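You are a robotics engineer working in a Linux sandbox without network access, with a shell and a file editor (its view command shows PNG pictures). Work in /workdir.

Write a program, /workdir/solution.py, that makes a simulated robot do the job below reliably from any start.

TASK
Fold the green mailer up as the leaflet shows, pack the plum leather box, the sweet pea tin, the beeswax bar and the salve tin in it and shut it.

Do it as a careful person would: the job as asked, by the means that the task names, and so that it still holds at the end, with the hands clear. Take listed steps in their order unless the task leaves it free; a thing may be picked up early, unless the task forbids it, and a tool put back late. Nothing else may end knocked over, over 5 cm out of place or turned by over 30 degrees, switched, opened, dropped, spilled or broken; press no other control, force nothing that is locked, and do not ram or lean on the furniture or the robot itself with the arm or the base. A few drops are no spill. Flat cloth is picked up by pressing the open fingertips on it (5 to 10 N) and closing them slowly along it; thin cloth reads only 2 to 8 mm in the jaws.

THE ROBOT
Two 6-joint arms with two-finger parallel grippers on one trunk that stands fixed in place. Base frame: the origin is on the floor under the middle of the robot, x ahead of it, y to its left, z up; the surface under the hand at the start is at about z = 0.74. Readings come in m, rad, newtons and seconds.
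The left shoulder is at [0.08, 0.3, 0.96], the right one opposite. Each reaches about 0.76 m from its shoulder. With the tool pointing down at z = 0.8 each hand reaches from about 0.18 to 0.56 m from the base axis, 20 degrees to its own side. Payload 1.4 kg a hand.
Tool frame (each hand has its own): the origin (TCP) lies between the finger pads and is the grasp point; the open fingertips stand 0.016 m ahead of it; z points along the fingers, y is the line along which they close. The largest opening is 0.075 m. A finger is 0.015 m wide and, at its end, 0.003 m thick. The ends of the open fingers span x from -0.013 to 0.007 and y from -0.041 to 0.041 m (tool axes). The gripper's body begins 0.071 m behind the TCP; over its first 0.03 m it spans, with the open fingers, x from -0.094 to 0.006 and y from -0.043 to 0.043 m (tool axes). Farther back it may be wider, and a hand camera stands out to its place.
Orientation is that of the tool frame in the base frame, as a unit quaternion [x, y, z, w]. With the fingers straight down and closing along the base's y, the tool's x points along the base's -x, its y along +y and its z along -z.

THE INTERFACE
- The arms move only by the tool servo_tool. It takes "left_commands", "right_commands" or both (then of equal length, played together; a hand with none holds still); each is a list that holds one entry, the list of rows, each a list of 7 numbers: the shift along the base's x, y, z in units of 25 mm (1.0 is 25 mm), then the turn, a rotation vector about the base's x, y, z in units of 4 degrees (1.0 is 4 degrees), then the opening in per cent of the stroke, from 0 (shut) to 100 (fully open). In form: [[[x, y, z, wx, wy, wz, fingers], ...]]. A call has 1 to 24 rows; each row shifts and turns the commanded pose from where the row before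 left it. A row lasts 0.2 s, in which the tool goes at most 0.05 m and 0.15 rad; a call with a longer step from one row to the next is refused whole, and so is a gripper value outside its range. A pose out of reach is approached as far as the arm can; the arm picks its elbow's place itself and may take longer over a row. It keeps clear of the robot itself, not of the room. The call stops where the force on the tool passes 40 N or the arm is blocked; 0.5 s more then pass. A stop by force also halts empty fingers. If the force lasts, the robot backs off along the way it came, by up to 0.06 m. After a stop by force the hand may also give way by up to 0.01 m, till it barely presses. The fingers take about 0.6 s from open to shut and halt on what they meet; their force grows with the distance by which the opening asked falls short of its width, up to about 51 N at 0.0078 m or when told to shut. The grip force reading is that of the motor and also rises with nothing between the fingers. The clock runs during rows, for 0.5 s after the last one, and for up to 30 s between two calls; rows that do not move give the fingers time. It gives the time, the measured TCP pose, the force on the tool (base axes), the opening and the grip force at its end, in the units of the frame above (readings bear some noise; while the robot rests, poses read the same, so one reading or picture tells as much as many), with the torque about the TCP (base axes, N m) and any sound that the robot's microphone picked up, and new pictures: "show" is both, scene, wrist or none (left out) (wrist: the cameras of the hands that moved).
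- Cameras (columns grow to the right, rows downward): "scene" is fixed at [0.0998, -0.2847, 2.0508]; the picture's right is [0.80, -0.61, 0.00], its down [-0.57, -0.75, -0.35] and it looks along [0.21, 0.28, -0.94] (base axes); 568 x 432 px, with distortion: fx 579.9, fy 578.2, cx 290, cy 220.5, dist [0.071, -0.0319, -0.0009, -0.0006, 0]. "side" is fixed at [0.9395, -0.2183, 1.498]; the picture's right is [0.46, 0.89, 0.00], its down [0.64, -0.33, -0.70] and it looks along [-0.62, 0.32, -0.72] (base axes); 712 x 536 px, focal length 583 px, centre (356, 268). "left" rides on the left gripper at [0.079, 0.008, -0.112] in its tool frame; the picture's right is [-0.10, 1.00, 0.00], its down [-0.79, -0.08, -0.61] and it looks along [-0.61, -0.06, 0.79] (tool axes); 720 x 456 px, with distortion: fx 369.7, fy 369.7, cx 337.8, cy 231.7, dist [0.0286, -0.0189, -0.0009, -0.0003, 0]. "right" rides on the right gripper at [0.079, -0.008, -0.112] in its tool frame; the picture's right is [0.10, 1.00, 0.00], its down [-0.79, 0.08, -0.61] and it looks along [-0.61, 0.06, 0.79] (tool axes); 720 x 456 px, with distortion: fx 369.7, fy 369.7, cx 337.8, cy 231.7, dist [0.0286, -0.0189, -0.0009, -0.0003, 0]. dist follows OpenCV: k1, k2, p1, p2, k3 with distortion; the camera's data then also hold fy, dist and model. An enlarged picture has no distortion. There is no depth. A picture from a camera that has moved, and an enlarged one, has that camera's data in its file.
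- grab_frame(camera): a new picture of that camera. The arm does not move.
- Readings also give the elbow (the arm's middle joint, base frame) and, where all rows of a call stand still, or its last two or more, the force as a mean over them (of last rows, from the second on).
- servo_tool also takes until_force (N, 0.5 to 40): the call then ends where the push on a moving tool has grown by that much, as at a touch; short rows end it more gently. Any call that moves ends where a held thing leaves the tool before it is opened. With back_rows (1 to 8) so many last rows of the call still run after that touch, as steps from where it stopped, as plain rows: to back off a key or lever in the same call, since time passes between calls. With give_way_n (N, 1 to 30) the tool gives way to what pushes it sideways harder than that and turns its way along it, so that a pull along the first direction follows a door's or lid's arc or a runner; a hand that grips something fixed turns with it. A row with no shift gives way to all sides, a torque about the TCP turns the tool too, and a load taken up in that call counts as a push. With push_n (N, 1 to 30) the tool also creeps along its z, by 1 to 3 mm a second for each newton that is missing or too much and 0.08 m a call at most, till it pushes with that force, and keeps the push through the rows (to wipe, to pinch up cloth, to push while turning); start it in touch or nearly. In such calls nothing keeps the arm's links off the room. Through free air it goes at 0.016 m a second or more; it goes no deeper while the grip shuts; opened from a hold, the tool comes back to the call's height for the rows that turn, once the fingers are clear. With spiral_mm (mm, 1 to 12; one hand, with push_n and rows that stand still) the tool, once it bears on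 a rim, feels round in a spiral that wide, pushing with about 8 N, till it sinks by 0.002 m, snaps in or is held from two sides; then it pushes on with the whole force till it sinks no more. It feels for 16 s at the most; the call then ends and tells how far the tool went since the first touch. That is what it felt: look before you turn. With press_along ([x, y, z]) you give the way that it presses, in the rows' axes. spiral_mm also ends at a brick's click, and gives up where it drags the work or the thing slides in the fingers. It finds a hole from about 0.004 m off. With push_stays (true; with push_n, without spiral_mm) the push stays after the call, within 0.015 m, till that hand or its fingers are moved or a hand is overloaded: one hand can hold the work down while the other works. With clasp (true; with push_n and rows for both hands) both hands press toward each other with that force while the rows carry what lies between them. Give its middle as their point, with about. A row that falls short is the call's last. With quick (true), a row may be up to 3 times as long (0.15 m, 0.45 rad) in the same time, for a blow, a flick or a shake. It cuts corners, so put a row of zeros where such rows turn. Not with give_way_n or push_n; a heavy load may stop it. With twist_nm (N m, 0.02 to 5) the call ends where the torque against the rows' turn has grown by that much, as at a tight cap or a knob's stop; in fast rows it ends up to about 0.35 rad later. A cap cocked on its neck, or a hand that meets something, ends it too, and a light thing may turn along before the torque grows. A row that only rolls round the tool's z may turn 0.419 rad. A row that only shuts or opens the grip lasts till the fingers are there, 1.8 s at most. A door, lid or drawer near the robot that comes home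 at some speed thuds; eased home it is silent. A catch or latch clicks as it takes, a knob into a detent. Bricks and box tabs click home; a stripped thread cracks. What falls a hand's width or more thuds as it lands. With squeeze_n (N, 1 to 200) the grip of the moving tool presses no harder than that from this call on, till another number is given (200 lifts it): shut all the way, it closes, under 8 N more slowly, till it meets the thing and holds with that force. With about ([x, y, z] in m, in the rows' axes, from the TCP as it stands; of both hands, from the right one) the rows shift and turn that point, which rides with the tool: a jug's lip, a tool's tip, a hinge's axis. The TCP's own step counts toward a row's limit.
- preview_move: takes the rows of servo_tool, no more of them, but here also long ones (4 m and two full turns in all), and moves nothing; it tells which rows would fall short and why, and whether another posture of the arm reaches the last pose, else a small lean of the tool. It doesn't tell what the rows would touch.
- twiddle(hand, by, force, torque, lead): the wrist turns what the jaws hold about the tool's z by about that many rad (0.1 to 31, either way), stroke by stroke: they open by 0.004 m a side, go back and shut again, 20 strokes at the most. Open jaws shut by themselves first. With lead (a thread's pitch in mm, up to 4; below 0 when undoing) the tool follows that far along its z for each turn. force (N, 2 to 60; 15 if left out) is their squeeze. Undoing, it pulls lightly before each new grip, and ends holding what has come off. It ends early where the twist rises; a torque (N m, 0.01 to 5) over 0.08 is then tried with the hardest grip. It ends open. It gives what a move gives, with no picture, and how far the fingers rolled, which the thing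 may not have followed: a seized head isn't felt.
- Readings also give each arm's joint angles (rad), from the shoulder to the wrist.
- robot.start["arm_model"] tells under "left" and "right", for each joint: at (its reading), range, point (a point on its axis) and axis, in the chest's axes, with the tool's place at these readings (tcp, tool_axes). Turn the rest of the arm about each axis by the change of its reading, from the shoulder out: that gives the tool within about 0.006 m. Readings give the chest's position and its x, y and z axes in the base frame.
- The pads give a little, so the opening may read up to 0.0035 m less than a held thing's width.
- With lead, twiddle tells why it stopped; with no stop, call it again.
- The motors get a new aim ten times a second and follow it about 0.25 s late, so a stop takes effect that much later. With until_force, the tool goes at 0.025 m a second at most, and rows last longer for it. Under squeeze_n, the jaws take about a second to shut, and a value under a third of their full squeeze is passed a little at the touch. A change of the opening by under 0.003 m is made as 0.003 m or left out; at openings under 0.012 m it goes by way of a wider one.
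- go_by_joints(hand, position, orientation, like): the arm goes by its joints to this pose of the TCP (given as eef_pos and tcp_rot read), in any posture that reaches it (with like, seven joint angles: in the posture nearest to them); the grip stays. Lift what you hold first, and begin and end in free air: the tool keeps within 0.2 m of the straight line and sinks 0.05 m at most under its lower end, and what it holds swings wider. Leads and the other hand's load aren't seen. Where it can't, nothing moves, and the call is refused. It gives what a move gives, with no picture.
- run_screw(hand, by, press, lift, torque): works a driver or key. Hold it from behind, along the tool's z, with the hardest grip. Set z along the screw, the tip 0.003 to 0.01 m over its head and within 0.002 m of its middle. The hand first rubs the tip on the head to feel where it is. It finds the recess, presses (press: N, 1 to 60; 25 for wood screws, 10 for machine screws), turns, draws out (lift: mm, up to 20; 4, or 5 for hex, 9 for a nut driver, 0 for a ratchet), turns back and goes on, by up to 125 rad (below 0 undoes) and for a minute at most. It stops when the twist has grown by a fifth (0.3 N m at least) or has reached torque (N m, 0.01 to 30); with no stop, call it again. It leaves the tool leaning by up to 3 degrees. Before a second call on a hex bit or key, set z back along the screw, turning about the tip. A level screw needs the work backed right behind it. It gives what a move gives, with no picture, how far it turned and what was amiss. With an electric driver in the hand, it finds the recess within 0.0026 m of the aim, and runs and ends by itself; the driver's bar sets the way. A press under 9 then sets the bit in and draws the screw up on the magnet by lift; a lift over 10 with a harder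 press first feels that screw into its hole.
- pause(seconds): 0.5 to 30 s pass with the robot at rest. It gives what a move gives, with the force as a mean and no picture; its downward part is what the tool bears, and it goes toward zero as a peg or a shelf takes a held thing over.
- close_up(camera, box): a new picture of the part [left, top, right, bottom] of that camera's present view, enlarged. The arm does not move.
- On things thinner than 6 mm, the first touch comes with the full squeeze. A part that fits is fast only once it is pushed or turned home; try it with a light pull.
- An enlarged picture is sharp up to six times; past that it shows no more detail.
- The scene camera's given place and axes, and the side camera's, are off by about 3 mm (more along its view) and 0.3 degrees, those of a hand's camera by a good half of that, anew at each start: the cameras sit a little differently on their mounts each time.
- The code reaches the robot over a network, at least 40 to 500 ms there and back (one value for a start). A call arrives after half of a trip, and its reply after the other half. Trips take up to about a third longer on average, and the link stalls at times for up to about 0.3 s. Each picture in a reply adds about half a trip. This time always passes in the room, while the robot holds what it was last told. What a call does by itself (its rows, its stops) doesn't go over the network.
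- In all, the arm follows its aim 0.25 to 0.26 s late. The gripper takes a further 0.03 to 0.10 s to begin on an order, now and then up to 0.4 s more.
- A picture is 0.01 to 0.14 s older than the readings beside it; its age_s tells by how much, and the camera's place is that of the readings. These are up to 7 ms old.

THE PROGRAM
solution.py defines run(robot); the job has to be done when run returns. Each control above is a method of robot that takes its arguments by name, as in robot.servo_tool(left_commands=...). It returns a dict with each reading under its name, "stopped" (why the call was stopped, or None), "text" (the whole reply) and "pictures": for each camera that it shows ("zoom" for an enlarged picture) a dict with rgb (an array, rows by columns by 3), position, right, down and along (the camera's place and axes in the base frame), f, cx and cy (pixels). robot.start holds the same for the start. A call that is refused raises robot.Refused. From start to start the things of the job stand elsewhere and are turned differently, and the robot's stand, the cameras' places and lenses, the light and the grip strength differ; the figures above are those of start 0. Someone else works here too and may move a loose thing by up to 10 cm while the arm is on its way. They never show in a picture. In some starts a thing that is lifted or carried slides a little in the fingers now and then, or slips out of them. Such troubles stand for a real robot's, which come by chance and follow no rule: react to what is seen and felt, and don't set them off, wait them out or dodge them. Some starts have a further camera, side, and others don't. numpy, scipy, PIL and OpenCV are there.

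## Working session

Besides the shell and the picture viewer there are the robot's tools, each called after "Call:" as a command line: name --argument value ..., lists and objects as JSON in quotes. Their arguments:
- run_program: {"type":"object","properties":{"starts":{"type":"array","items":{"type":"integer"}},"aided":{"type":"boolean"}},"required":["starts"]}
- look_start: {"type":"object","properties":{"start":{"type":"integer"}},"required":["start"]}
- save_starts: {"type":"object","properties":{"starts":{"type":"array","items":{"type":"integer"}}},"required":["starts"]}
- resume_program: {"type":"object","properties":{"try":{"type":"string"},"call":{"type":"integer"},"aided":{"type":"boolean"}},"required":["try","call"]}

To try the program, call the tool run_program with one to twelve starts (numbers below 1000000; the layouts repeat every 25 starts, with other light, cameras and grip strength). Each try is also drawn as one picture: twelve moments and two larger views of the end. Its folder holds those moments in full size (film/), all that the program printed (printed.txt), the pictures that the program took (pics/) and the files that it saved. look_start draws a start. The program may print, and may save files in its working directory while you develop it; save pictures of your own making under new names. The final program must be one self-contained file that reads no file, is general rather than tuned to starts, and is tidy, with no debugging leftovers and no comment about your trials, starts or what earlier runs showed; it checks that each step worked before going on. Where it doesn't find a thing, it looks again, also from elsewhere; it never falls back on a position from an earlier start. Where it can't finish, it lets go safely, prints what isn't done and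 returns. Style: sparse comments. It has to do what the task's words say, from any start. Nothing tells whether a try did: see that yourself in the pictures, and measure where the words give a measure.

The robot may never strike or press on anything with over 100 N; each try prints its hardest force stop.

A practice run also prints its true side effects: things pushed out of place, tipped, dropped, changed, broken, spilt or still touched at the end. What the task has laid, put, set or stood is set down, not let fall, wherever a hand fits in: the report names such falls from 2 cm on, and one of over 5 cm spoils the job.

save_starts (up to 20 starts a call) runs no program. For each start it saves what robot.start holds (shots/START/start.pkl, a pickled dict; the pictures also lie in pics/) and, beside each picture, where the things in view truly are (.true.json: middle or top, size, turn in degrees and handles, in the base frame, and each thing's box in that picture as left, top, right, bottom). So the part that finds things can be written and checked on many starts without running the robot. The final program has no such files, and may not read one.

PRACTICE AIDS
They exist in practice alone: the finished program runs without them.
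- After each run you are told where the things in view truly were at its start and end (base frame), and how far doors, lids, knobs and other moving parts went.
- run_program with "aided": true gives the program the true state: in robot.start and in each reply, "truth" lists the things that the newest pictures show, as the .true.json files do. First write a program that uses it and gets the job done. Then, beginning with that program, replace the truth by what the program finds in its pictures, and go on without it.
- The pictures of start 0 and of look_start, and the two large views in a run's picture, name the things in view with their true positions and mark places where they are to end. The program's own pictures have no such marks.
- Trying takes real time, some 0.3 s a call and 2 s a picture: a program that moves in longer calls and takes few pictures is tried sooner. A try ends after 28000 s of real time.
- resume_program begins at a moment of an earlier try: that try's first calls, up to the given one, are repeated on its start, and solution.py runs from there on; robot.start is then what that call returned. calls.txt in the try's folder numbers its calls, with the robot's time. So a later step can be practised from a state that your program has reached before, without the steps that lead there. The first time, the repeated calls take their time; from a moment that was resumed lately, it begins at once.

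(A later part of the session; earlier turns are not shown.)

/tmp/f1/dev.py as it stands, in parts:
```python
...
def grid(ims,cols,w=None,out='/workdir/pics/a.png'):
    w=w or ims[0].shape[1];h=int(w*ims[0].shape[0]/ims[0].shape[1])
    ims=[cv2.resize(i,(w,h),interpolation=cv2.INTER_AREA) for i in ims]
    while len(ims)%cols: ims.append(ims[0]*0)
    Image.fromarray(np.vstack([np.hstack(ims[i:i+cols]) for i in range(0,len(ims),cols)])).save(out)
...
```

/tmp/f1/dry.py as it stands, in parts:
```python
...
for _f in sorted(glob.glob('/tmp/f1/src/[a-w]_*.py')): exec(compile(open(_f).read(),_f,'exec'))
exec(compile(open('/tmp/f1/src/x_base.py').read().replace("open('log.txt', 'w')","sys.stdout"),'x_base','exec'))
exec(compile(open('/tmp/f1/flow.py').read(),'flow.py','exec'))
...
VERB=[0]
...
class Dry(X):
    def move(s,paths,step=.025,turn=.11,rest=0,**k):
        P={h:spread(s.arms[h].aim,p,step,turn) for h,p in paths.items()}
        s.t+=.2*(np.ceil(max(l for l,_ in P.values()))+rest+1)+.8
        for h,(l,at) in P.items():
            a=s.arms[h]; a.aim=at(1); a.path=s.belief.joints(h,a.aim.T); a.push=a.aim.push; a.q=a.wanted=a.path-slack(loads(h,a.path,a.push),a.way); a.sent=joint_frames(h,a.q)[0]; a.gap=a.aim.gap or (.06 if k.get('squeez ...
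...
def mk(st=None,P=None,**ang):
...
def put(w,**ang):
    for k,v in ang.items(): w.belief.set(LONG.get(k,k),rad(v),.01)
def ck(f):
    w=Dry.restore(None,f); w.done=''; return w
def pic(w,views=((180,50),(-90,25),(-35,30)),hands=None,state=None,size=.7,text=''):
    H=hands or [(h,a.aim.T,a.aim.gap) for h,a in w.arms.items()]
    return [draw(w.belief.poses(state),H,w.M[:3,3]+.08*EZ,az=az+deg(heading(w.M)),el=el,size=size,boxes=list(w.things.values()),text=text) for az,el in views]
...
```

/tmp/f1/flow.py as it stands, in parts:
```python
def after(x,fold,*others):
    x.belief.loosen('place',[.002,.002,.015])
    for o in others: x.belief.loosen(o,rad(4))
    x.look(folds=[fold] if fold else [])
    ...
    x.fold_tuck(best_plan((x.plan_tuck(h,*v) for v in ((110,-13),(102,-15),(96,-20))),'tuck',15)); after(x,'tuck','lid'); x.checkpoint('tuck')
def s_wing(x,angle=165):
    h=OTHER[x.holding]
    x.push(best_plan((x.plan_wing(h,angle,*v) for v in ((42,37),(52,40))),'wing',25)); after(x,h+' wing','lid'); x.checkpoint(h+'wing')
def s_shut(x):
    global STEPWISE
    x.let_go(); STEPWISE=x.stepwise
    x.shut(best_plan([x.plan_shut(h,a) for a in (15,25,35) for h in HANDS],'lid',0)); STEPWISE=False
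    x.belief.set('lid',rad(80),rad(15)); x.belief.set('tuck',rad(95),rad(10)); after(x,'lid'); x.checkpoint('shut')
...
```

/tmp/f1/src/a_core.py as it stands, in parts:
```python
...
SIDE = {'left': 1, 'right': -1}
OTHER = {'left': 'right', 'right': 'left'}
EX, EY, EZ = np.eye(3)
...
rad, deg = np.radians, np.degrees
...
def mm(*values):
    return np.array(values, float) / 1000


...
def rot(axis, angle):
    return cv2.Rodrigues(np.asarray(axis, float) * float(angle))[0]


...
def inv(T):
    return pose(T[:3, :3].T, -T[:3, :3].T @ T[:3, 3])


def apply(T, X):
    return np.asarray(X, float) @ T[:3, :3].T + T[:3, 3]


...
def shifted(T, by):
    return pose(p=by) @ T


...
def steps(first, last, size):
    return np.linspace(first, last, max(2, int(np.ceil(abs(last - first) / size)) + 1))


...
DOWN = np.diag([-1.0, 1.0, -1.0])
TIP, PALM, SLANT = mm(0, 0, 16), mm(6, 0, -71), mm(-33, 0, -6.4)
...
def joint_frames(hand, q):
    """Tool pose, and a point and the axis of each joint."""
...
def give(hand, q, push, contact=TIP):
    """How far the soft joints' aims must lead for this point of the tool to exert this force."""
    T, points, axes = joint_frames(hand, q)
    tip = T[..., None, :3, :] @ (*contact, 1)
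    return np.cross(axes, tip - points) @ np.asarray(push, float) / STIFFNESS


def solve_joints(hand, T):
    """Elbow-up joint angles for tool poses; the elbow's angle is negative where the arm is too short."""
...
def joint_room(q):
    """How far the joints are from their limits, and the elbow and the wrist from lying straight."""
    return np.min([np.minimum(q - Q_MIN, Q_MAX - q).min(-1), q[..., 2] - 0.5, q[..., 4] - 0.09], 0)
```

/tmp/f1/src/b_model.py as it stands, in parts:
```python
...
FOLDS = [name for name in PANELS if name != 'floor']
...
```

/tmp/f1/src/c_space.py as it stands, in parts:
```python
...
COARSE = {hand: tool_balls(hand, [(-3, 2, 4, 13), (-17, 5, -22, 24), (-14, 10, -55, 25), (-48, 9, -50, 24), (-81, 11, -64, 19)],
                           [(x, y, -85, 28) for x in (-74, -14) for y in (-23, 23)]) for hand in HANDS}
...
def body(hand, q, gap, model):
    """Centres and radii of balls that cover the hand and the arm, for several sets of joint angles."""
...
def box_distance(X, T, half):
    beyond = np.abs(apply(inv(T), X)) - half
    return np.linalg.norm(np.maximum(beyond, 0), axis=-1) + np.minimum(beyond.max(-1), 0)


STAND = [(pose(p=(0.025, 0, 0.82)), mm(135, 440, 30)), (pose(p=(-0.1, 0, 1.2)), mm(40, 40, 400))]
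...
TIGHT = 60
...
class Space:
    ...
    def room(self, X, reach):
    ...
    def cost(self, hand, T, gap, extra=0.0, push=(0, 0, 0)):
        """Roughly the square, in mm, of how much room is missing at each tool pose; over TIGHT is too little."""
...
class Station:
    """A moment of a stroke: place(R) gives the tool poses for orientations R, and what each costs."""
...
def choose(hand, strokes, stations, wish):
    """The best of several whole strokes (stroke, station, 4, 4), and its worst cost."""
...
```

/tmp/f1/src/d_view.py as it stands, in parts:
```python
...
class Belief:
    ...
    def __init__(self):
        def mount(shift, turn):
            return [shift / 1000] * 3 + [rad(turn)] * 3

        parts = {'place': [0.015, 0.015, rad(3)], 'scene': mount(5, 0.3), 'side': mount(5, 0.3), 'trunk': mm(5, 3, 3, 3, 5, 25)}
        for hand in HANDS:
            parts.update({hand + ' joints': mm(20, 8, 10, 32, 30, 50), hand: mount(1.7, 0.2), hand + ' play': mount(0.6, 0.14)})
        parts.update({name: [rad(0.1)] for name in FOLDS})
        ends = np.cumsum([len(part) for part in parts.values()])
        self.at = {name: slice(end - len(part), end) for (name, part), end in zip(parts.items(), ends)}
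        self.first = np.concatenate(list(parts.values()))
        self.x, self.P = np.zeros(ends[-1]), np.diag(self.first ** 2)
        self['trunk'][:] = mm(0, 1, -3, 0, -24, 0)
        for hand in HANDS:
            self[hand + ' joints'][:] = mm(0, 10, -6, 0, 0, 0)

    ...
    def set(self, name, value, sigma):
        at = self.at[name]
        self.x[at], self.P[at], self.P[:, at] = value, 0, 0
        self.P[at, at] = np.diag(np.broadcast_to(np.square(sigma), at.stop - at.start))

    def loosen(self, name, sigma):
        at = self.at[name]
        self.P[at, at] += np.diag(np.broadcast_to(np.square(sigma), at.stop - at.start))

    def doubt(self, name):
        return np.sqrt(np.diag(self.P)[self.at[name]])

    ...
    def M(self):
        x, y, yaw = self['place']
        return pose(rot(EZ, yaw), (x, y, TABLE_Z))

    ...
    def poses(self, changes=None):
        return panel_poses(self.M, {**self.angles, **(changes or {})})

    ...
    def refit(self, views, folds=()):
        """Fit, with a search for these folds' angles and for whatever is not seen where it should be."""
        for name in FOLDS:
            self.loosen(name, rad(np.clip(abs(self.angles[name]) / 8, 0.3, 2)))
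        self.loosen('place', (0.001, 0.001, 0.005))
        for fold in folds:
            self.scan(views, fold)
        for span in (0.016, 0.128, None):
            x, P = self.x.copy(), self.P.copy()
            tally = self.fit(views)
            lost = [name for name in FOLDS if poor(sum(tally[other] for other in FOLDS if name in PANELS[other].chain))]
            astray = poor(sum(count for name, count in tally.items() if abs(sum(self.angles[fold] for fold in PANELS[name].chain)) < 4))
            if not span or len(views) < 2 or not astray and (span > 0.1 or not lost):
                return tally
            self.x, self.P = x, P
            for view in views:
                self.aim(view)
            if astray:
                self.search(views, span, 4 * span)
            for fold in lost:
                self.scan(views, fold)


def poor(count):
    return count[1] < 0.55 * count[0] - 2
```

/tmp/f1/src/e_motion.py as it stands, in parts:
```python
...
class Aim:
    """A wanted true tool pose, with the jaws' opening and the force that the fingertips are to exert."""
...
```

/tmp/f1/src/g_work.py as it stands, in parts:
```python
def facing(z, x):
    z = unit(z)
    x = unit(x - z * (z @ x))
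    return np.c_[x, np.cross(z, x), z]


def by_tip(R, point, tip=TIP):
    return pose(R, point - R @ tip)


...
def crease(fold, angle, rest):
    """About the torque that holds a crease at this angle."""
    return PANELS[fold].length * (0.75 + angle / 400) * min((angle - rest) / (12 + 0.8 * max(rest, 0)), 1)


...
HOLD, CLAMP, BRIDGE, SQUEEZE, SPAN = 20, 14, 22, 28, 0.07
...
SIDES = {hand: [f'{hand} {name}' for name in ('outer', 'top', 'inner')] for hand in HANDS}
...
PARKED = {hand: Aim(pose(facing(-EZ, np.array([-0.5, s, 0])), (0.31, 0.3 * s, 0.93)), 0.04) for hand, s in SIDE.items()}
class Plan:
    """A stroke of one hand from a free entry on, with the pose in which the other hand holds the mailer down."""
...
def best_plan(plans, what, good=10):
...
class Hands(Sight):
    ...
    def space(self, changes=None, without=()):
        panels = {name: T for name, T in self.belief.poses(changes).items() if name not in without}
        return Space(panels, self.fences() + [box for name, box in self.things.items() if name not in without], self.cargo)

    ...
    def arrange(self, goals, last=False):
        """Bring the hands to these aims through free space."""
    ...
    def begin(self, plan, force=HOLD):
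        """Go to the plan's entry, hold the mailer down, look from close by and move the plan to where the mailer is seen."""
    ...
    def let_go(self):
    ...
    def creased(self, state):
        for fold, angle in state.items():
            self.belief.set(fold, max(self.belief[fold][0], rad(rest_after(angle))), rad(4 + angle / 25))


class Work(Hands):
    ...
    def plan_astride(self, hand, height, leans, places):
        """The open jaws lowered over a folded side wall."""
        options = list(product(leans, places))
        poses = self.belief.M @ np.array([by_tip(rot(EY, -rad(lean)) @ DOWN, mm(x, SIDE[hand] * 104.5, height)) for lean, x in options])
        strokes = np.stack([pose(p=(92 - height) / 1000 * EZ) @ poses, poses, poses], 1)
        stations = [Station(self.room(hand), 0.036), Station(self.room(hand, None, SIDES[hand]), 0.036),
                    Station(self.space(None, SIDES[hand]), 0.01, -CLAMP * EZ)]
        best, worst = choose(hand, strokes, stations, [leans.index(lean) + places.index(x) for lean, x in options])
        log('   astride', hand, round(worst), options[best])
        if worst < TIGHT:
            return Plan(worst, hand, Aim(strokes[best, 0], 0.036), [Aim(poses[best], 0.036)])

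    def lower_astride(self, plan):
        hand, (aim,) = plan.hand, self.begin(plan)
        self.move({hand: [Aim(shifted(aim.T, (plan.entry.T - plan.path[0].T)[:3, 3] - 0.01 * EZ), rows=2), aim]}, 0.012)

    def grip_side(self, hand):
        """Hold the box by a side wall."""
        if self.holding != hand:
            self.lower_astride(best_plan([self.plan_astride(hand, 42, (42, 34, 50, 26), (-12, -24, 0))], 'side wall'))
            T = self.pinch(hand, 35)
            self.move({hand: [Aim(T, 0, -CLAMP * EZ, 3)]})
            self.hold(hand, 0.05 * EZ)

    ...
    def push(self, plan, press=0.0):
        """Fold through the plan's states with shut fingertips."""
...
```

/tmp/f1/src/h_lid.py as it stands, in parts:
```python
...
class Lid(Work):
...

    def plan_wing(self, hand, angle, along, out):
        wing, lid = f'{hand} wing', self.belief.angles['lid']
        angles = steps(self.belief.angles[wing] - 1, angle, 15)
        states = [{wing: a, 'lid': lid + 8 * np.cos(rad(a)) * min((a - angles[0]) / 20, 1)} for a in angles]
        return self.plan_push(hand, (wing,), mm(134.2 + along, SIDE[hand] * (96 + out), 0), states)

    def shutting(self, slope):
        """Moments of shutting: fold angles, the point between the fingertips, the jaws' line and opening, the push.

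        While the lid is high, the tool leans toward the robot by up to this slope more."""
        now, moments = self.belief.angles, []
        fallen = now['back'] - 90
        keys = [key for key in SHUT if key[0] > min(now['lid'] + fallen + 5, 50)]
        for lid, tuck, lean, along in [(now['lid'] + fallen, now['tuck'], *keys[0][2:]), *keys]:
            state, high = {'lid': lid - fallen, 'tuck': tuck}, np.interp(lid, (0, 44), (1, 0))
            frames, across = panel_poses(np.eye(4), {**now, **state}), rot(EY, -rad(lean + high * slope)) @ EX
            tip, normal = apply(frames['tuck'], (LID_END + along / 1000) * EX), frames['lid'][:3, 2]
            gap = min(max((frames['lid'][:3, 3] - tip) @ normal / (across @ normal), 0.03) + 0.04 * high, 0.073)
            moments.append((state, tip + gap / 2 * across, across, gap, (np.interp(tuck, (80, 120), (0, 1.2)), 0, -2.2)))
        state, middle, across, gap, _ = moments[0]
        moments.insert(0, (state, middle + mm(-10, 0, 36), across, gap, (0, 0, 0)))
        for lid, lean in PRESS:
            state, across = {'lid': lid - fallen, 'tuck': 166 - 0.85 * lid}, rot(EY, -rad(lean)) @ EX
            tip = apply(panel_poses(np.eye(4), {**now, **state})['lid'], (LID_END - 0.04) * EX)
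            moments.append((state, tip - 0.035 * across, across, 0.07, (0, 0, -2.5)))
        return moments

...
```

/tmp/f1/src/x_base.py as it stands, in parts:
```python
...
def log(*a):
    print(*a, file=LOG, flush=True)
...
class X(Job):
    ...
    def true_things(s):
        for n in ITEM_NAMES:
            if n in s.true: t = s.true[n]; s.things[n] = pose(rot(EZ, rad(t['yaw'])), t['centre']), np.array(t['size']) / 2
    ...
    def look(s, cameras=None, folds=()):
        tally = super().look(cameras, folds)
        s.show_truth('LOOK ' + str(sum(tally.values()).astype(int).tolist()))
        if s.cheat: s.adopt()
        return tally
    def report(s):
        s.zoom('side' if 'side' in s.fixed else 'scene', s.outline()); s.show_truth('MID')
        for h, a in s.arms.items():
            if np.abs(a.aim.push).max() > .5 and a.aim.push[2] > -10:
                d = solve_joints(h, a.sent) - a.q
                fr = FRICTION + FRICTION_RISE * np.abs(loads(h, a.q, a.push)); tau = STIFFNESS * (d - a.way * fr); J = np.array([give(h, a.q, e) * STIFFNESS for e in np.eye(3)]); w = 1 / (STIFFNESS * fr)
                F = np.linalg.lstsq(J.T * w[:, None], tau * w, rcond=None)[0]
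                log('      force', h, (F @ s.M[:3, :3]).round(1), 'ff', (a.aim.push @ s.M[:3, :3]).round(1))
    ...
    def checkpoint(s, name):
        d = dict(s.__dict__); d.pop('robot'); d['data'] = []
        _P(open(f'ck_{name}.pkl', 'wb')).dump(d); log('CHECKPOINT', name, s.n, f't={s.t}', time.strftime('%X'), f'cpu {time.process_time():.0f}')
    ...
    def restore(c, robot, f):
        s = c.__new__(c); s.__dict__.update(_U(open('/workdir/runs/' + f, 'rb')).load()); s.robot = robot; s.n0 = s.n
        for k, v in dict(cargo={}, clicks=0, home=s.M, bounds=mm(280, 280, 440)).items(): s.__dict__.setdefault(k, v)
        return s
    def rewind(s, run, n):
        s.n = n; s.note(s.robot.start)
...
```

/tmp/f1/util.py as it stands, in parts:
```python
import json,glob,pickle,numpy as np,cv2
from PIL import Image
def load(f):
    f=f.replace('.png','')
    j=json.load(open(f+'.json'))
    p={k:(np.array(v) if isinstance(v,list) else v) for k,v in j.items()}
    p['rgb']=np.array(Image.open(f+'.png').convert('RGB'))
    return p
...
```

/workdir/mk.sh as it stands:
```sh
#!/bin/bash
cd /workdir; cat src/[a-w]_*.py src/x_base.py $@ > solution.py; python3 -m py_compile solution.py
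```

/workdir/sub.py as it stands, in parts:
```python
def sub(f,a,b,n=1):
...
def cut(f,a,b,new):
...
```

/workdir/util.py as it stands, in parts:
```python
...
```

View /workdir/pics/a.png

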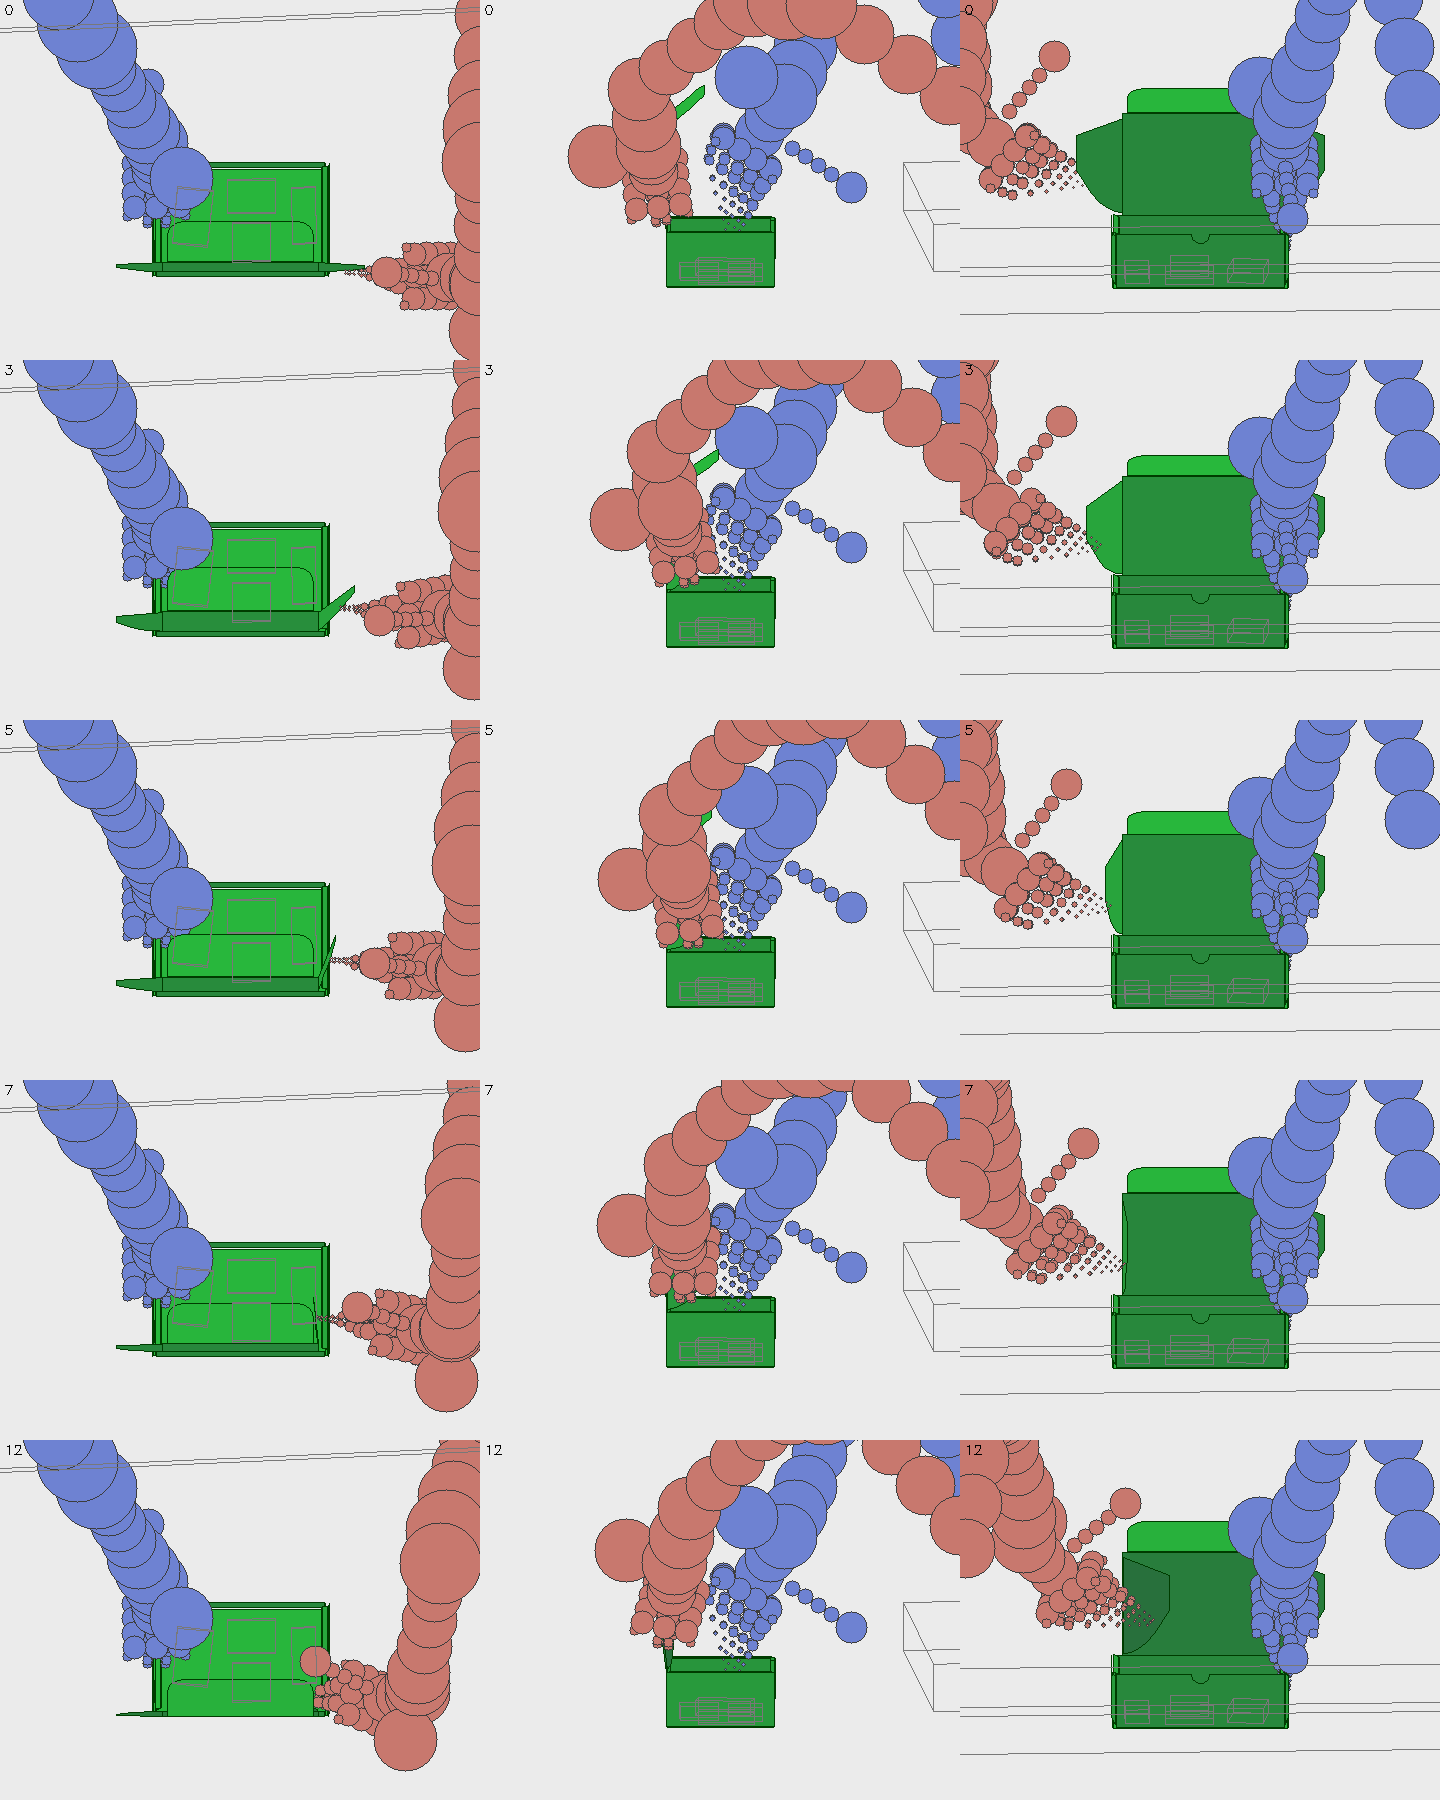

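```bash
cd /workdir; cat sub.py; cat > /tmp/e1.py <<'EOF'
from sub import *
cut('src/h_lid.py','    def plan_wing(','    def shutting(','''    def plan_wing(self, hand):
        """One open finger swings the wing round, while the other passes behind the lid."""
        s, wing, now, gap = SIDE[hand], f'{hand} wing', self.belief.angles, 0.066
        angles = steps(min(now[wing], 90) - 1, 135, 14)
        states = [{wing: a, 'lid': now['lid'] + 8 * np.cos(rad(a)) * min((a - angles[0]) / 20, 1)} for a in angles]
        frames = [self.belief.poses(state)[wing] for state in states]
        points = [apply(frame, mm(192, s * 140, -3 * np.clip(np.cos(rad(a)) * 2, 0, 1))) for a, frame in zip(angles, frames)]
        points.insert(0, points[0] - 0.018 * frames[0][:3, 2])
        lid, options, strokes = self.belief.poses()['lid'][:3, :3], list(product(range(20, 61, 8), (0, -12, 12, 24))), []
        for slant, swing in options:
            R = lid @ rot(EX, s * rad(swing)) @ facing(-np.sin(rad(slant)) * EX - s * np.cos(rad(slant)) * EY, EX)
            strokes.append([by_tip(R, point, TIP + (0.005, np.sign(R[:, 1] @ lid[:, 2]) * gap / 2, 0)) for point in points])
        pushes = [1.15 * crease(wing, a, angles[0]) / 0.044 * frame[:3, 2] for a, frame in zip(angles, frames)]
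        stations = [Station(self.room(hand), gap)] + [Station(self.room(hand, state, [wing]), gap, push) for state, push in zip(states, pushes)]
        best, worst = choose(hand, np.array(strokes), stations, [((slant - 36) / 10) ** 2 + (swing / 8) ** 2 for slant, swing in options])
        log('   wing', hand, round(worst), options[best])
        if worst < TIGHT:
            entry, *path = strokes[best]
            return Plan(worst, hand, Aim(entry, gap), [Aim(T, gap, push) for T, push in zip(path, pushes)])

    def fold_wing(self, plan):
        """Swing a wing round and squeeze it flat against the lid."""
        hand, path = plan.hand, self.begin(plan)
        self.move({hand: path[:1]}, 0.01)
        if STEPWISE:
            for aim in path[1:]:
                self.move({hand: [aim]}, 0.007)
                self.report()
        else:
            self.move({hand: path[1:]}, 0.007)
            self.report()
        T = path[-1].T
        self.move({hand: [Aim(T, 0.03, path[-1].push, 3), Aim(T, 0, rows=2)]}, rest=1, squeeze_n=15)
        self.report()
        self.move({hand: [Aim(T, plan.entry.gap, rows=3), Aim(shifted(T, 0.06 * SIDE[hand] * self.belief.M[:3, 1]))]}, 0.018, squeeze_n=200)
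        self.creased({f'{hand} wing': 165})

''')
cut('flow.py','def s_wing(','def s_shut(','''def s_wing(x):
    global STEPWISE
    h=OTHER[x.holding]
    for k in range(2):
        STEPWISE=x.stepwise or k>0
        x.fold_wing(best_plan([x.plan_wing(h)],'wing')); STEPWISE=False; after(x,h+' wing','lid'); x.checkpoint(h+'wing')
        if x.belief.angles[h+' wing']>76: break
''')
sub('src/d_view.py',"""        for name in FOLDS:
            self.loosen(name, rad(np.clip(abs(self.angles[name]) / 8, 0.3, 2)))""","""        for name in set(FOLDS) - self.locked:
            self.loosen(name, rad(np.clip(abs(self.angles[name]) / 8, 0.3, 2)))""")
sub('src/d_view.py',"lost = [name for name in FOLDS if poor(","lost = [name for name in FOLDS if name not in self.locked and poor(")
sub('src/d_view.py',"        self.x, self.P = np.zeros(ends[-1]), np.diag(self.first ** 2)","        self.x, self.P, self.locked = np.zeros(ends[-1]), np.diag(self.first ** 2), set()")
sub('src/d_view.py',"    def doubt(self, name):","""    def lock(self, names):
        for name in names:
            self.set(name, rad(90), rad(0.5))
            self.locked.add(name)

    def doubt(self, name):""")
sub('src/x_base.py',"s.__dict__.setdefault(k, v)\n","s.__dict__.setdefault(k, v)\n        s.belief.__dict__.setdefault('locked', set())\n")
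EOF
PYTHONPATH=. python3 /tmp/e1.py
cat > exp.py <<'EOF'
@guard
def run(robot):
    x=X.restore(robot,'039_start22/ck_tuck.pkl'); x.true_things()
    x.belief.lock([n for n in FOLDS if n.split()[-1] in ('ear','outer','top','inner','front','back')])
    x.stepwise=True; s_wing(x); x.stepwise=False; x.grip_side('left'); s_wing(x); x.stepwise=True; s_shut(x); x.arrange(PARKED); x.look(); x.checkpoint('end')
EOF
cat > t9.py <<'EOF'
from dry import *
VERB[0]=1
w=ck('039_start22/ck_tuck.pkl'); w.true_things()
w.belief.lock([n for n in FOLDS if n.split()[-1] in ('ear','outer','top','inner','front','back')])
p=w.plan_wing('left'); Mi=inv(w.M)
for a in [p.entry]+p.path:
    T=Mi@a.T
    print((apply(T,TIP)*1000).round(),'z',T[:3,2].round(2),'x',T[:3,0].round(2),'F',(a.push@w.M[:3,:3]).round(1),deg(solve_joints('left',a.T)).round())
q=solve_joints('left',p.path[4].T); C=np.array([(joint_frames('left',q+give('left',q,w.M[:3,:3]@e))[0]-joint_frames('left',q)[0])[:3]@(*TIP,1) for e in np.eye(3)])@w.M[:3,:3]*1000; print(C)
ims=[]
for k,a in ((0,0),(4,55),(len(p.path)-1,135)):
    H=[('left',p.path[k].T,.066),('right',w.arms['right'].aim.T,.009)]
    ims+=pic(w,views=((180,85),(-90,5),(0,10)),hands=H,state={'left wing':a},size=.6,text=str(k))
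grid(ims,3)
s_wing(w); w.grip_side('left'); s_wing(w); s_shut(w); print(w.t)
EOF
python3 t9.py; ./mk.sh flow.py exp.py
```

```text
def sub(f,a,b,n=1):
    f='/workdir/'+f
    s=open(f).read(); assert s.count(a)>=1,(f,a); open(f,'w').write(s.replace(a,b) if n==0 else s.replace(a,b,n))
def cut(f,a,b,new):
    f='/workdir/'+f
    s=open(f).read(); i=s.index(a); j=s.index(b,i+1) if b else len(s); open(f,'w').write(s[:i]+new+s[j:])
   wing left 0 (36, 0)
[122. 143. 123.] z [ 0.   -0.81 -0.59] x [-0.   -0.59  0.81] F [0. 0. 0.] [ 1. 59. 64. 58. 36. 88.]
[104. 143. 123.] z [ 0.   -0.81 -0.59] x [-0.   -0.59  0.81] F [0. 0. 0.] [ 1. 55. 73. 54. 36. 88.]
[ 89. 143. 122.] z [ 0.   -0.81 -0.59] x [-0.   -0.59  0.81] F [-2.4 -0.5 -0.2] [ 1. 52. 80. 50. 36. 88.]
[ 77. 140. 121.] z [ 0.   -0.81 -0.59] x [-0.   -0.59  0.81] F [-2.3 -1.1 -0.3] [ 1. 49. 85. 47. 36. 88.]
[ 68. 136. 120.] z [ 0.   -0.81 -0.59] x [-0.   -0.59  0.81] F [-2.  -1.7 -0.2] [ 2. 47. 88. 45. 36. 89.]
[ 62. 129. 120.] z [ 0.   -0.81 -0.59] x [-0.   -0.59  0.81] F [-1.7 -2.2 -0.1] [ 3. 46. 91. 42. 36. 91.]
[ 57. 120. 121.] z [ 0.   -0.81 -0.59] x [-0.   -0.59  0.81] F [-1.1 -2.7 -0.1] [ 4. 45. 93. 39. 36. 93.]
[ 55. 108. 122.] z [ 0.   -0.81 -0.59] x [-0.   -0.59  0.81] F [-0.5 -3.  -0. ] [ 6. 44. 95. 37. 36. 96.]
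[ 56.  97. 123.] z [ 0.   -0.81 -0.59] x [-0.   -0.59  0.81] F [ 0.2 -3.1 -0. ] [ 7. 43. 95. 35. 36. 98.]
[ 59.  87. 125.] z [ 0.   -0.81 -0.59] x [-0.   -0.59  0.81] F [ 1.  -3.1 -0. ] [  9.  44.  94.  33.  36. 101.]
[ 65.  77. 125.] z [ 0.   -0.81 -0.59] x [-0.   -0.59  0.81] F [ 1.7 -2.8 -0.1] [ 10.  44.  93.  33.  37. 103.]
[ 73.  69. 126.] z [ 0.   -0.81 -0.59] x [-0.   -0.59  0.81] F [ 2.4 -2.4 -0.2] [ 11.  46.  90.  32.  37. 104.]
[[ 3.836  0.941  1.281]
 [ 0.923  2.748 -1.252]
 [ 1.216 -1.227  5.637]]
   wing left 0 (36, 0)
CK leftwing 829
   astride left 73 (50, 0)Traceback (most recent call last):
  File "/workdir/t9.py", line 15, in <module>
    s_wing(w); w.grip_side('left'); s_wing(w); s_shut(w); print(w.t)
               ~~~~~~~~~~~^^^^^^^^
  File "/workdir/src/g_work.py", line 441, in grip_side
    self.lower_astride(best_plan([self.plan_astride(hand, 42, (42, 34, 50, 26), (-12, -24, 0))], 'side wall'))
                       ~~~~~~~~~^^^^^^^^^^^^^^^^^^^^^^^^^^^^^^^^^^^^^^^^^^^^^^^^^^^^^^^^^^^^^^^^^^^^^^^^^^^^^
  File "/workdir/src/g_work.py", line 60, in best_plan
    raise Failure(f'no hand can get at the {what}')
dry.Failure: no hand can get at the side wall
```

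View /workdir/pics/a.png

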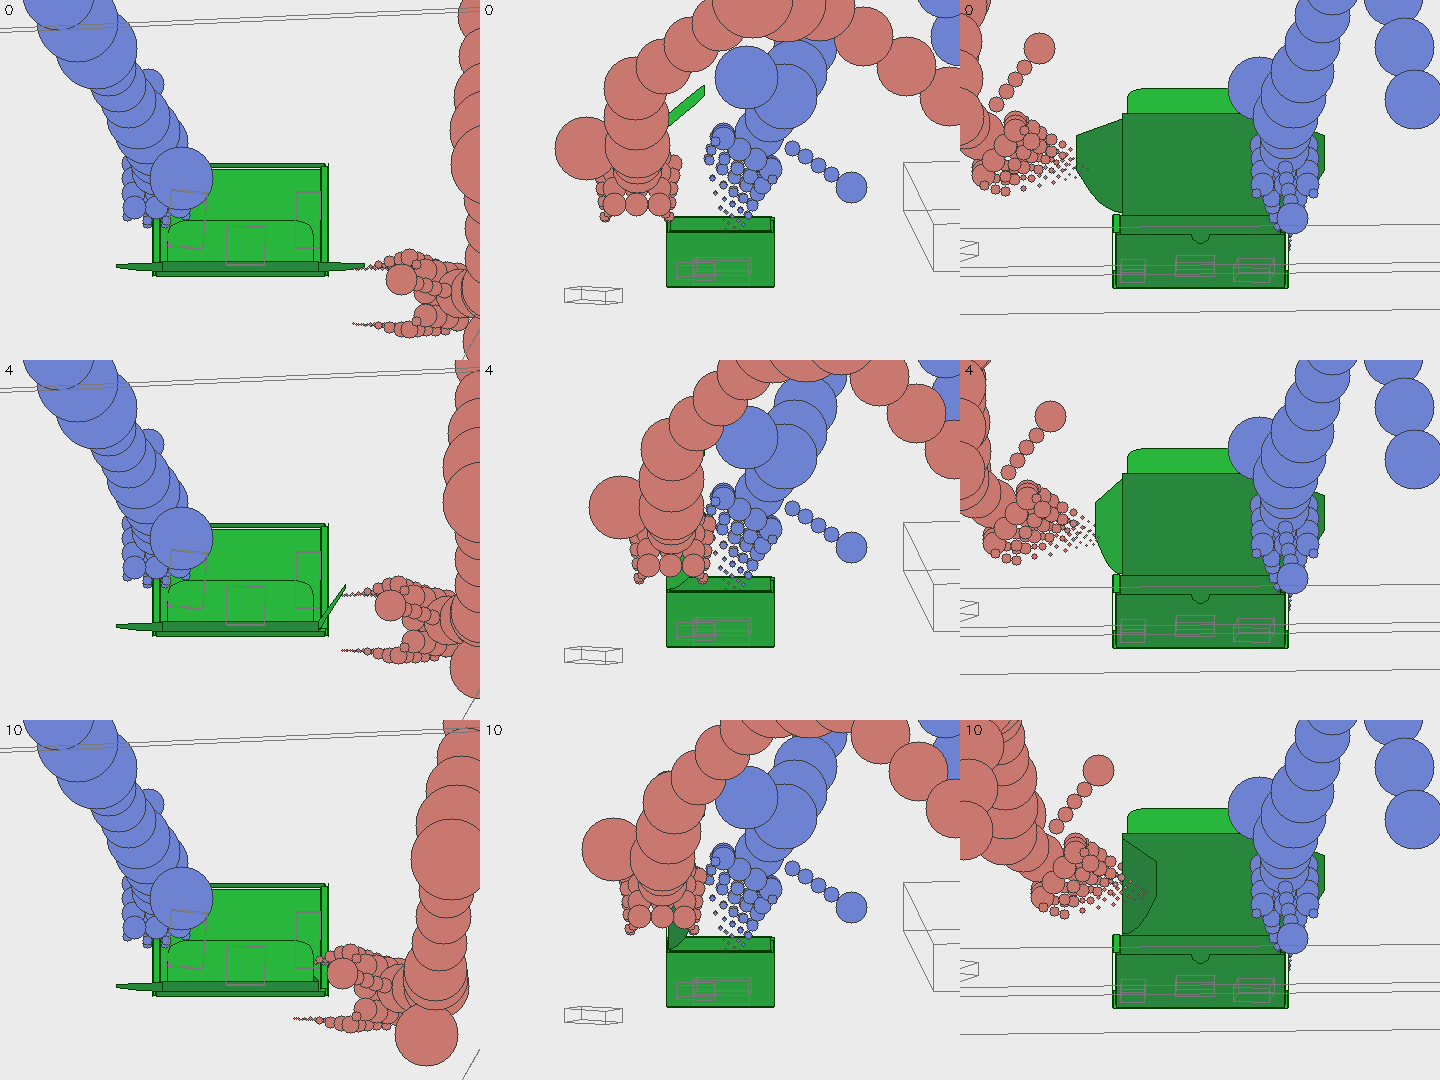

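```bash
cd /workdir; python3 - <<'EOF'
from sub import *
sub('src/g_work.py',"""        if self.holding != hand:
            self.lower_astride(""","""        if self.holding != hand:
            self.let_go()
            self.lower_astride(""")
EOF
python3 t9.py | tail -14; ./mk.sh flow.py exp.py
```

```text
[ 68. 136. 120.] z [ 0.   -0.81 -0.59] x [-0.   -0.59  0.81] F [-2.  -1.7 -0.2] [ 2. 47. 88. 45. 36. 89.]
[ 62. 129. 120.] z [ 0.   -0.81 -0.59] x [-0.   -0.59  0.81] F [-1.7 -2.2 -0.1] [ 3. 46. 91. 42. 36. 91.]
[ 57. 120. 121.] z [ 0.   -0.81 -0.59] x [-0.   -0.59  0.81] F [-1.1 -2.7 -0.1] [ 4. 45. 93. 39. 36. 93.]
[ 55. 108. 122.] z [ 0.   -0.81 -0.59] x [-0.   -0.59  0.81] F [-0.5 -3.  -0. ] [ 6. 44. 95. 37. 36. 96.]
[ 56.  97. 123.] z [ 0.   -0.81 -0.59] x [-0.   -0.59  0.81] F [ 0.2 -3.1 -0. ] [ 7. 43. 95. 35. 36. 98.]
[ 59.  87. 125.] z [ 0.   -0.81 -0.59] x [-0.   -0.59  0.81] F [ 1.  -3.1 -0. ] [  9.  44.  94.  33.  36. 101.]
[ 65.  77. 125.] z [ 0.   -0.81 -0.59] x [-0.   -0.59  0.81] F [ 1.7 -2.8 -0.1] [ 10.  44.  93.  33.  37. 103.]
[ 73.  69. 126.] z [ 0.   -0.81 -0.59] x [-0.   -0.59  0.81] F [ 2.4 -2.4 -0.2] [ 11.  46.  90.  32.  37. 104.]
[[ 3.836  0.941  1.281]
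 [ 0.923  2.748 -1.252]
 [ 1.216 -1.227  5.637]]
   wing left 0 (36, 0)
CK leftwing 829
   astride left 73 (50, 0)
Traceback (most recent call last):
  File "/workdir/t9.py", line 15, in <module>
    s_wing(w); w.grip_side('left'); s_wing(w); s_shut(w); print(w.t)
               ~~~~~~~~~~~^^^^^^^^
  File "/workdir/src/g_work.py", line 442, in grip_side
    self.lower_astride(best_plan([self.plan_astride(hand, 42, (42, 34, 50, 26), (-12, -24, 0))], 'side wall'))
                       ~~~~~~~~~^^^^^^^^^^^^^^^^^^^^^^^^^^^^^^^^^^^^^^^^^^^^^^^^^^^^^^^^^^^^^^^^^^^^^^^^^^^^^
  File "/workdir/src/g_work.py", line 60, in best_plan
    raise Failure(f'no hand can get at the {what}')
dry.Failure: no hand can get at the side wall
```

```bash
cd /workdir; cat > t9.py <<'EOF'
from dry import *
for P in ((.391,-.019,4),(.37,0,0),(.41,0,0),(.39,0,-8)):
  w=mk(None,P); put(w,**{n:90 for n in FOLDS if n.split()[-1] in ('ear','outer','top','inner','front','back')},tuck=51,Lwing=92); w.bounds=mm(100,100,900)
  h='left'; s=1; print(P)
  sp=w.space(None,SIDES[h]); sp0=w.space()
  for lean in (26,34,42,50,58):
    row=[]
    for x in (-48,-36,-24,-12,0):
        T=w.M@by_tip(rot(EY,-rad(lean))@DOWN,mm(x,104.5,46))
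        row.append((round(sp0.cost(h,shifted(T,.04*EZ)[None],.036)[0]),round(sp.cost(h,T[None],.036)[0]),round(sp.cost(h,T[None],.01,push=-14*EZ)[0])))
    print(' side',lean,row)
  sp=w.space(None,['front'])
  for lean in (0,10,20,30,40):
    row=[]
    for y in (30,45,60,75):
        T=w.M@by_tip(rot(EX, -s * rad(lean)) @ facing(-EZ, s * EY), mm(-66.5, s * y, 44))
        row.append((round(sp0.cost(h,shifted(T,.04*EZ)[None],.036)[0]),round(sp.cost(h,T[None],.036)[0]),round(sp.cost(h,T[None],.01,push=-14*EZ)[0])))
    print(' front',lean,row)
EOF
python3 t9.py
```

```text
(0.391, -0.019, 4)
 side 26 [(0, 0, 324), (2, 96, 404), (11, 362, 540), (70, 746, 955), (261, 1395, 1684)]
 side 34 [(0, 105, 1220), (0, 0, 691), (0, 31, 496), (4, 213, 559), (42, 393, 620)]
 side 42 [(83, 257, 2028), (3, 40, 1345), (0, 0, 800), (0, 13, 518), (4, 100, 582)]
 side 50 [(365, 372, 1202), (91, 128, 1156), (0, 0, 1109), (0, 0, 716), (0, 5, 420)]
 side 58 [(402, 348, 554), (110, 128, 423), (1, 31, 200), (0, 0, 149), (0, 0, 94)]
 front 0 [(0, 43, 43), (0, 57, 57), (1, 72, 72), (4, 91, 91)]
 front 10 [(0, 83, 83), (0, 103, 103), (0, 127, 127), (0, 155, 155)]
 front 20 [(0, 86, 86), (0, 111, 111), (0, 139, 139), (0, 172, 172)]
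 front 30 [(0, 96, 96), (0, 126, 126), (0, 161, 161), (0, 139, 139)]
 front 40 [(0, 111, 111), (0, 93, 93), (0, 20, 20), (0, 25, 25)]
(0.37, 0, 0)
 side 26 [(0, 31, 319), (2, 100, 579), (11, 374, 679), (70, 838, 1064), (261, 1473, 1762)]
 side 34 [(0, 425, 1044), (0, 122, 1078), (0, 33, 857), (4, 214, 421), (42, 402, 767)]
 side 42 [(195, 706, 2460), (99, 291, 2350), (8, 54, 1607), (0, 13, 1001), (4, 100, 535)]
 side 50 [(903, 903, 1367), (418, 418, 1322), (118, 118, 1275), (2, 2, 1228), (0, 5, 922)]
 side 58 [(960, 531, 788), (457, 413, 606), (139, 148, 536), (5, 3, 232), (0, 0, 189)]
 front 0 [(4, 90, 90), (8, 111, 111), (15, 135, 135), (23, 163, 163)]
 front 10 [(0, 152, 152), (0, 183, 183), (0, 218, 218), (0, 258, 258)]
 front 20 [(0, 168, 168), (0, 206, 206), (0, 249, 249), (0, 297, 297)]
 front 30 [(0, 198, 198), (0, 245, 245), (0, 281, 281), (0, 250, 250)]
 front 40 [(0, 217, 217), (0, 176, 176), (0, 47, 47), (0, 25, 25)]
(0.41, 0, 0)
 side 26 [(0, 0, 22), (2, 104, 299), (11, 399, 554), (70, 889, 1099), (261, 1481, 1770)]
 side 34 [(0, 11, 321), (0, 0, 79), (0, 31, 185), (4, 215, 482), (42, 407, 635)]
 side 42 [(0, 12, 830), (0, 3, 412), (0, 0, 138), (0, 13, 134), (4, 100, 452)]
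 side 50 [(0, 7, 1211), (0, 37, 764), (0, 0, 376), (0, 0, 123), (0, 5, 83)]
 side 58 [(0, 12, 216), (0, 36, 218), (0, 31, 159), (0, 0, 41), (0, 0, 0)]
 front 0 [(22, 162, 162), (31, 188, 188), (41, 218, 218), (53, 251, 251)]
 front 10 [(0, 243, 243), (0, 280, 280), (0, 319, 319), (3, 363, 363)]
 front 20 [(0, 265, 265), (0, 308, 308), (0, 356, 356), (0, 408, 408)]
 front 30 [(0, 303, 303), (0, 356, 356), (0, 372, 372), (0, 277, 277)]
 front 40 [(0, 306, 306), (0, 210, 210), (0, 63, 63), (0, 25, 25)]
(0.39, 0, -8)
 side 26 [(0, 0, 30), (2, 112, 305), (11, 441, 578), (70, 898, 1107), (260, 1413, 1702)]
 side 34 [(0, 11, 428), (0, 0, 143), (0, 31, 194), (4, 217, 484), (42, 410, 637)]
 side 42 [(0, 12, 1049), (0, 3, 568), (0, 0, 232), (0, 13, 167), (4, 100, 452)]
 side 50 [(0, 7, 1318), (0, 37, 1002), (0, 0, 547), (0, 0, 226), (0, 5, 119)]
 side 58 [(1, 12, 311), (0, 36, 255), (0, 31, 221), (0, 0, 102), (0, 0, 17)]
 front 0 [(72, 299, 299), (87, 337, 337), (104, 377, 377), (122, 419, 419)]
 front 10 [(8, 420, 420), (14, 468, 468), (22, 519, 519), (32, 571, 571)]
 front 20 [(0, 468, 468), (3, 525, 525), (9, 585, 585), (17, 647, 647)]
 front 30 [(7, 544, 544), (19, 611, 611), (14, 567, 567), (1, 303, 303)]
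 front 40 [(46, 503, 503), (11, 263, 263), (0, 52, 52), (0, 25, 25)]
```

```bash
cd /workdir; python3 - <<'EOF'
from sub import *
sub('src/g_work.py',"Station(self.space(None, SIDES[hand]), 0.01, -CLAMP * EZ)]","Station(self.space(None, SIDES[hand] + [f'{hand} wing']), 0.01, -CLAMP * EZ)]")
sub('src/g_work.py',"(42, 34, 50, 26), (-12, -24, 0))]","(42, 34, 50, 26, 58), (-12, -24, 0, -36))]")
EOF
cat > t9.py <<'EOF'
from dry import *
for P in ((.391,-.019,4),(.37,0,0),(.41,0,0),(.39,0,-8),(.39,0,8),(.39,0.05,8),(.39,-0.05,8)):
  w=mk(None,P); put(w,**{n:90 for n in FOLDS if n.split()[-1] in ('ear','outer','top','inner','front','back')},tuck=51,Lwing=92); w.bounds=mm(100,100,900)
  VERB[0]=1; print(P); w.plan_astride('left', 42, (42, 34, 50, 26, 58), (-12, -24, 0, -36)); VERB[0]=0
VERB[0]=1
w=ck('039_start22/ck_tuck.pkl'); w.true_things()
w.belief.lock([n for n in FOLDS if n.split()[-1] in ('ear','outer','top','inner','front','back')])
s_wing(w); w.grip_side('left'); s_wing(w); s_shut(w); print(w.t)
EOF
python3 t9.py; ./mk.sh flow.py exp.py
```

```text
(0.391, -0.019, 4)
   astride left 49 (58, 0)
(0.37, 0, 0)
   astride left 116 (58, 0)
(0.41, 0, 0)
   astride left 1 (58, 0)
(0.39, 0, -8)
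   astride left 5 (58, 0)
(0.39, 0, 8)
   astride left 94 (58, 0)
(0.39, 0.05, 8)
   astride left 151 (58, 0)
(0.39, -0.05, 8)
   astride left 39 (58, 0)
   wing left 0 (36, 0)
CK leftwing 829
   astride left 1 (42, -12)
   wing right 0 (36, 0)
CK rightwing 873
   shut left 15 0 (20, 30, 10, 1) [70, 70, 61, 52, 53, 63, 54, 44, 46, 70, 70, 70]
   shut right 15 1 (20, 20, 0, -1) [70, 70, 61, 52, 53, 63, 54, 44, 46, 70, 70, 70]
   shut left 25 0 (0, 20, 10, 1) [70, 70, 61, 51, 53, 63, 54, 44, 46, 70, 70, 70]
   shut right 25 0 (20, 10, 0, -1) [70, 70, 61, 51, 53, 63, 54, 44, 46, 70, 70, 70]
   shut left 35 0 (0, 10, 10, 1) [70, 70, 62, 50, 53, 63, 54, 44, 46, 70, 70, 70]
   shut right 35 0 (20, 0, 0, -1) [70, 70, 62, 50, 53, 63, 54, 44, 46, 70, 70, 70]
CK shut 914
913.5999999999999
```

```bash
cd /workdir; cat > t9.py <<'EOF'
from dry import *
w=ck('039_start22/ck_tuck.pkl'); print(w.belief['place'])
h='left'; put(w,Lwing=89)
for lean,x in ((42,-12),(34,-24),(58,0)):
    T=w.M@by_tip(rot(EY,-rad(lean))@DOWN,mm(x,104.5,42)); q=solve_joints(h,T[None])
    for push in (0,-7,-14):
        l=q+give(h,q,push*EZ); X,r=body(h,l,.01,COARSE)
        d=np.min([(box_distance(X[:, :-3], *box) - r[:-3]) for box in STAND], 0)[0]
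        print(lean,x,push,round(d.min()*1000),d.argmin(),len(d),joint_room(l).round(2),deg(l).round())
EOF
python3 t9.py
```

```text
[ 0.407 -0.021 -0.043]
42 -12 0 61 17 31 [0.77] [[ 40.  24. 131. -10. 114.  30.]]
42 -12 -7 38 17 31 [0.75] [[ 40.  25. 132.  -5. 112.  30.]]
42 -12 -14 15 17 31 [0.72] [[ 40.  27. 134.  -1. 111.  30.]]
34 -24 0 56 17 31 [0.86] [[ 39.  23. 126.   3. 110.  32.]]
34 -24 -7 37 17 31 [0.84] [[ 39.  25. 127.   6. 108.  32.]]
34 -24 -14 19 17 31 [0.82] [[ 39.  27. 128.  10. 107.  32.]]
58 0 0 68 17 31 [0.59] [[ 44.  28. 141. -40. 124.  25.]]
58 0 -7 43 17 31 [0.57] [[ 44.  30. 143. -33. 122.  25.]]
58 0 -14 22 17 31 [0.54] [[ 44.  32. 144. -27. 120.  25.]]
```

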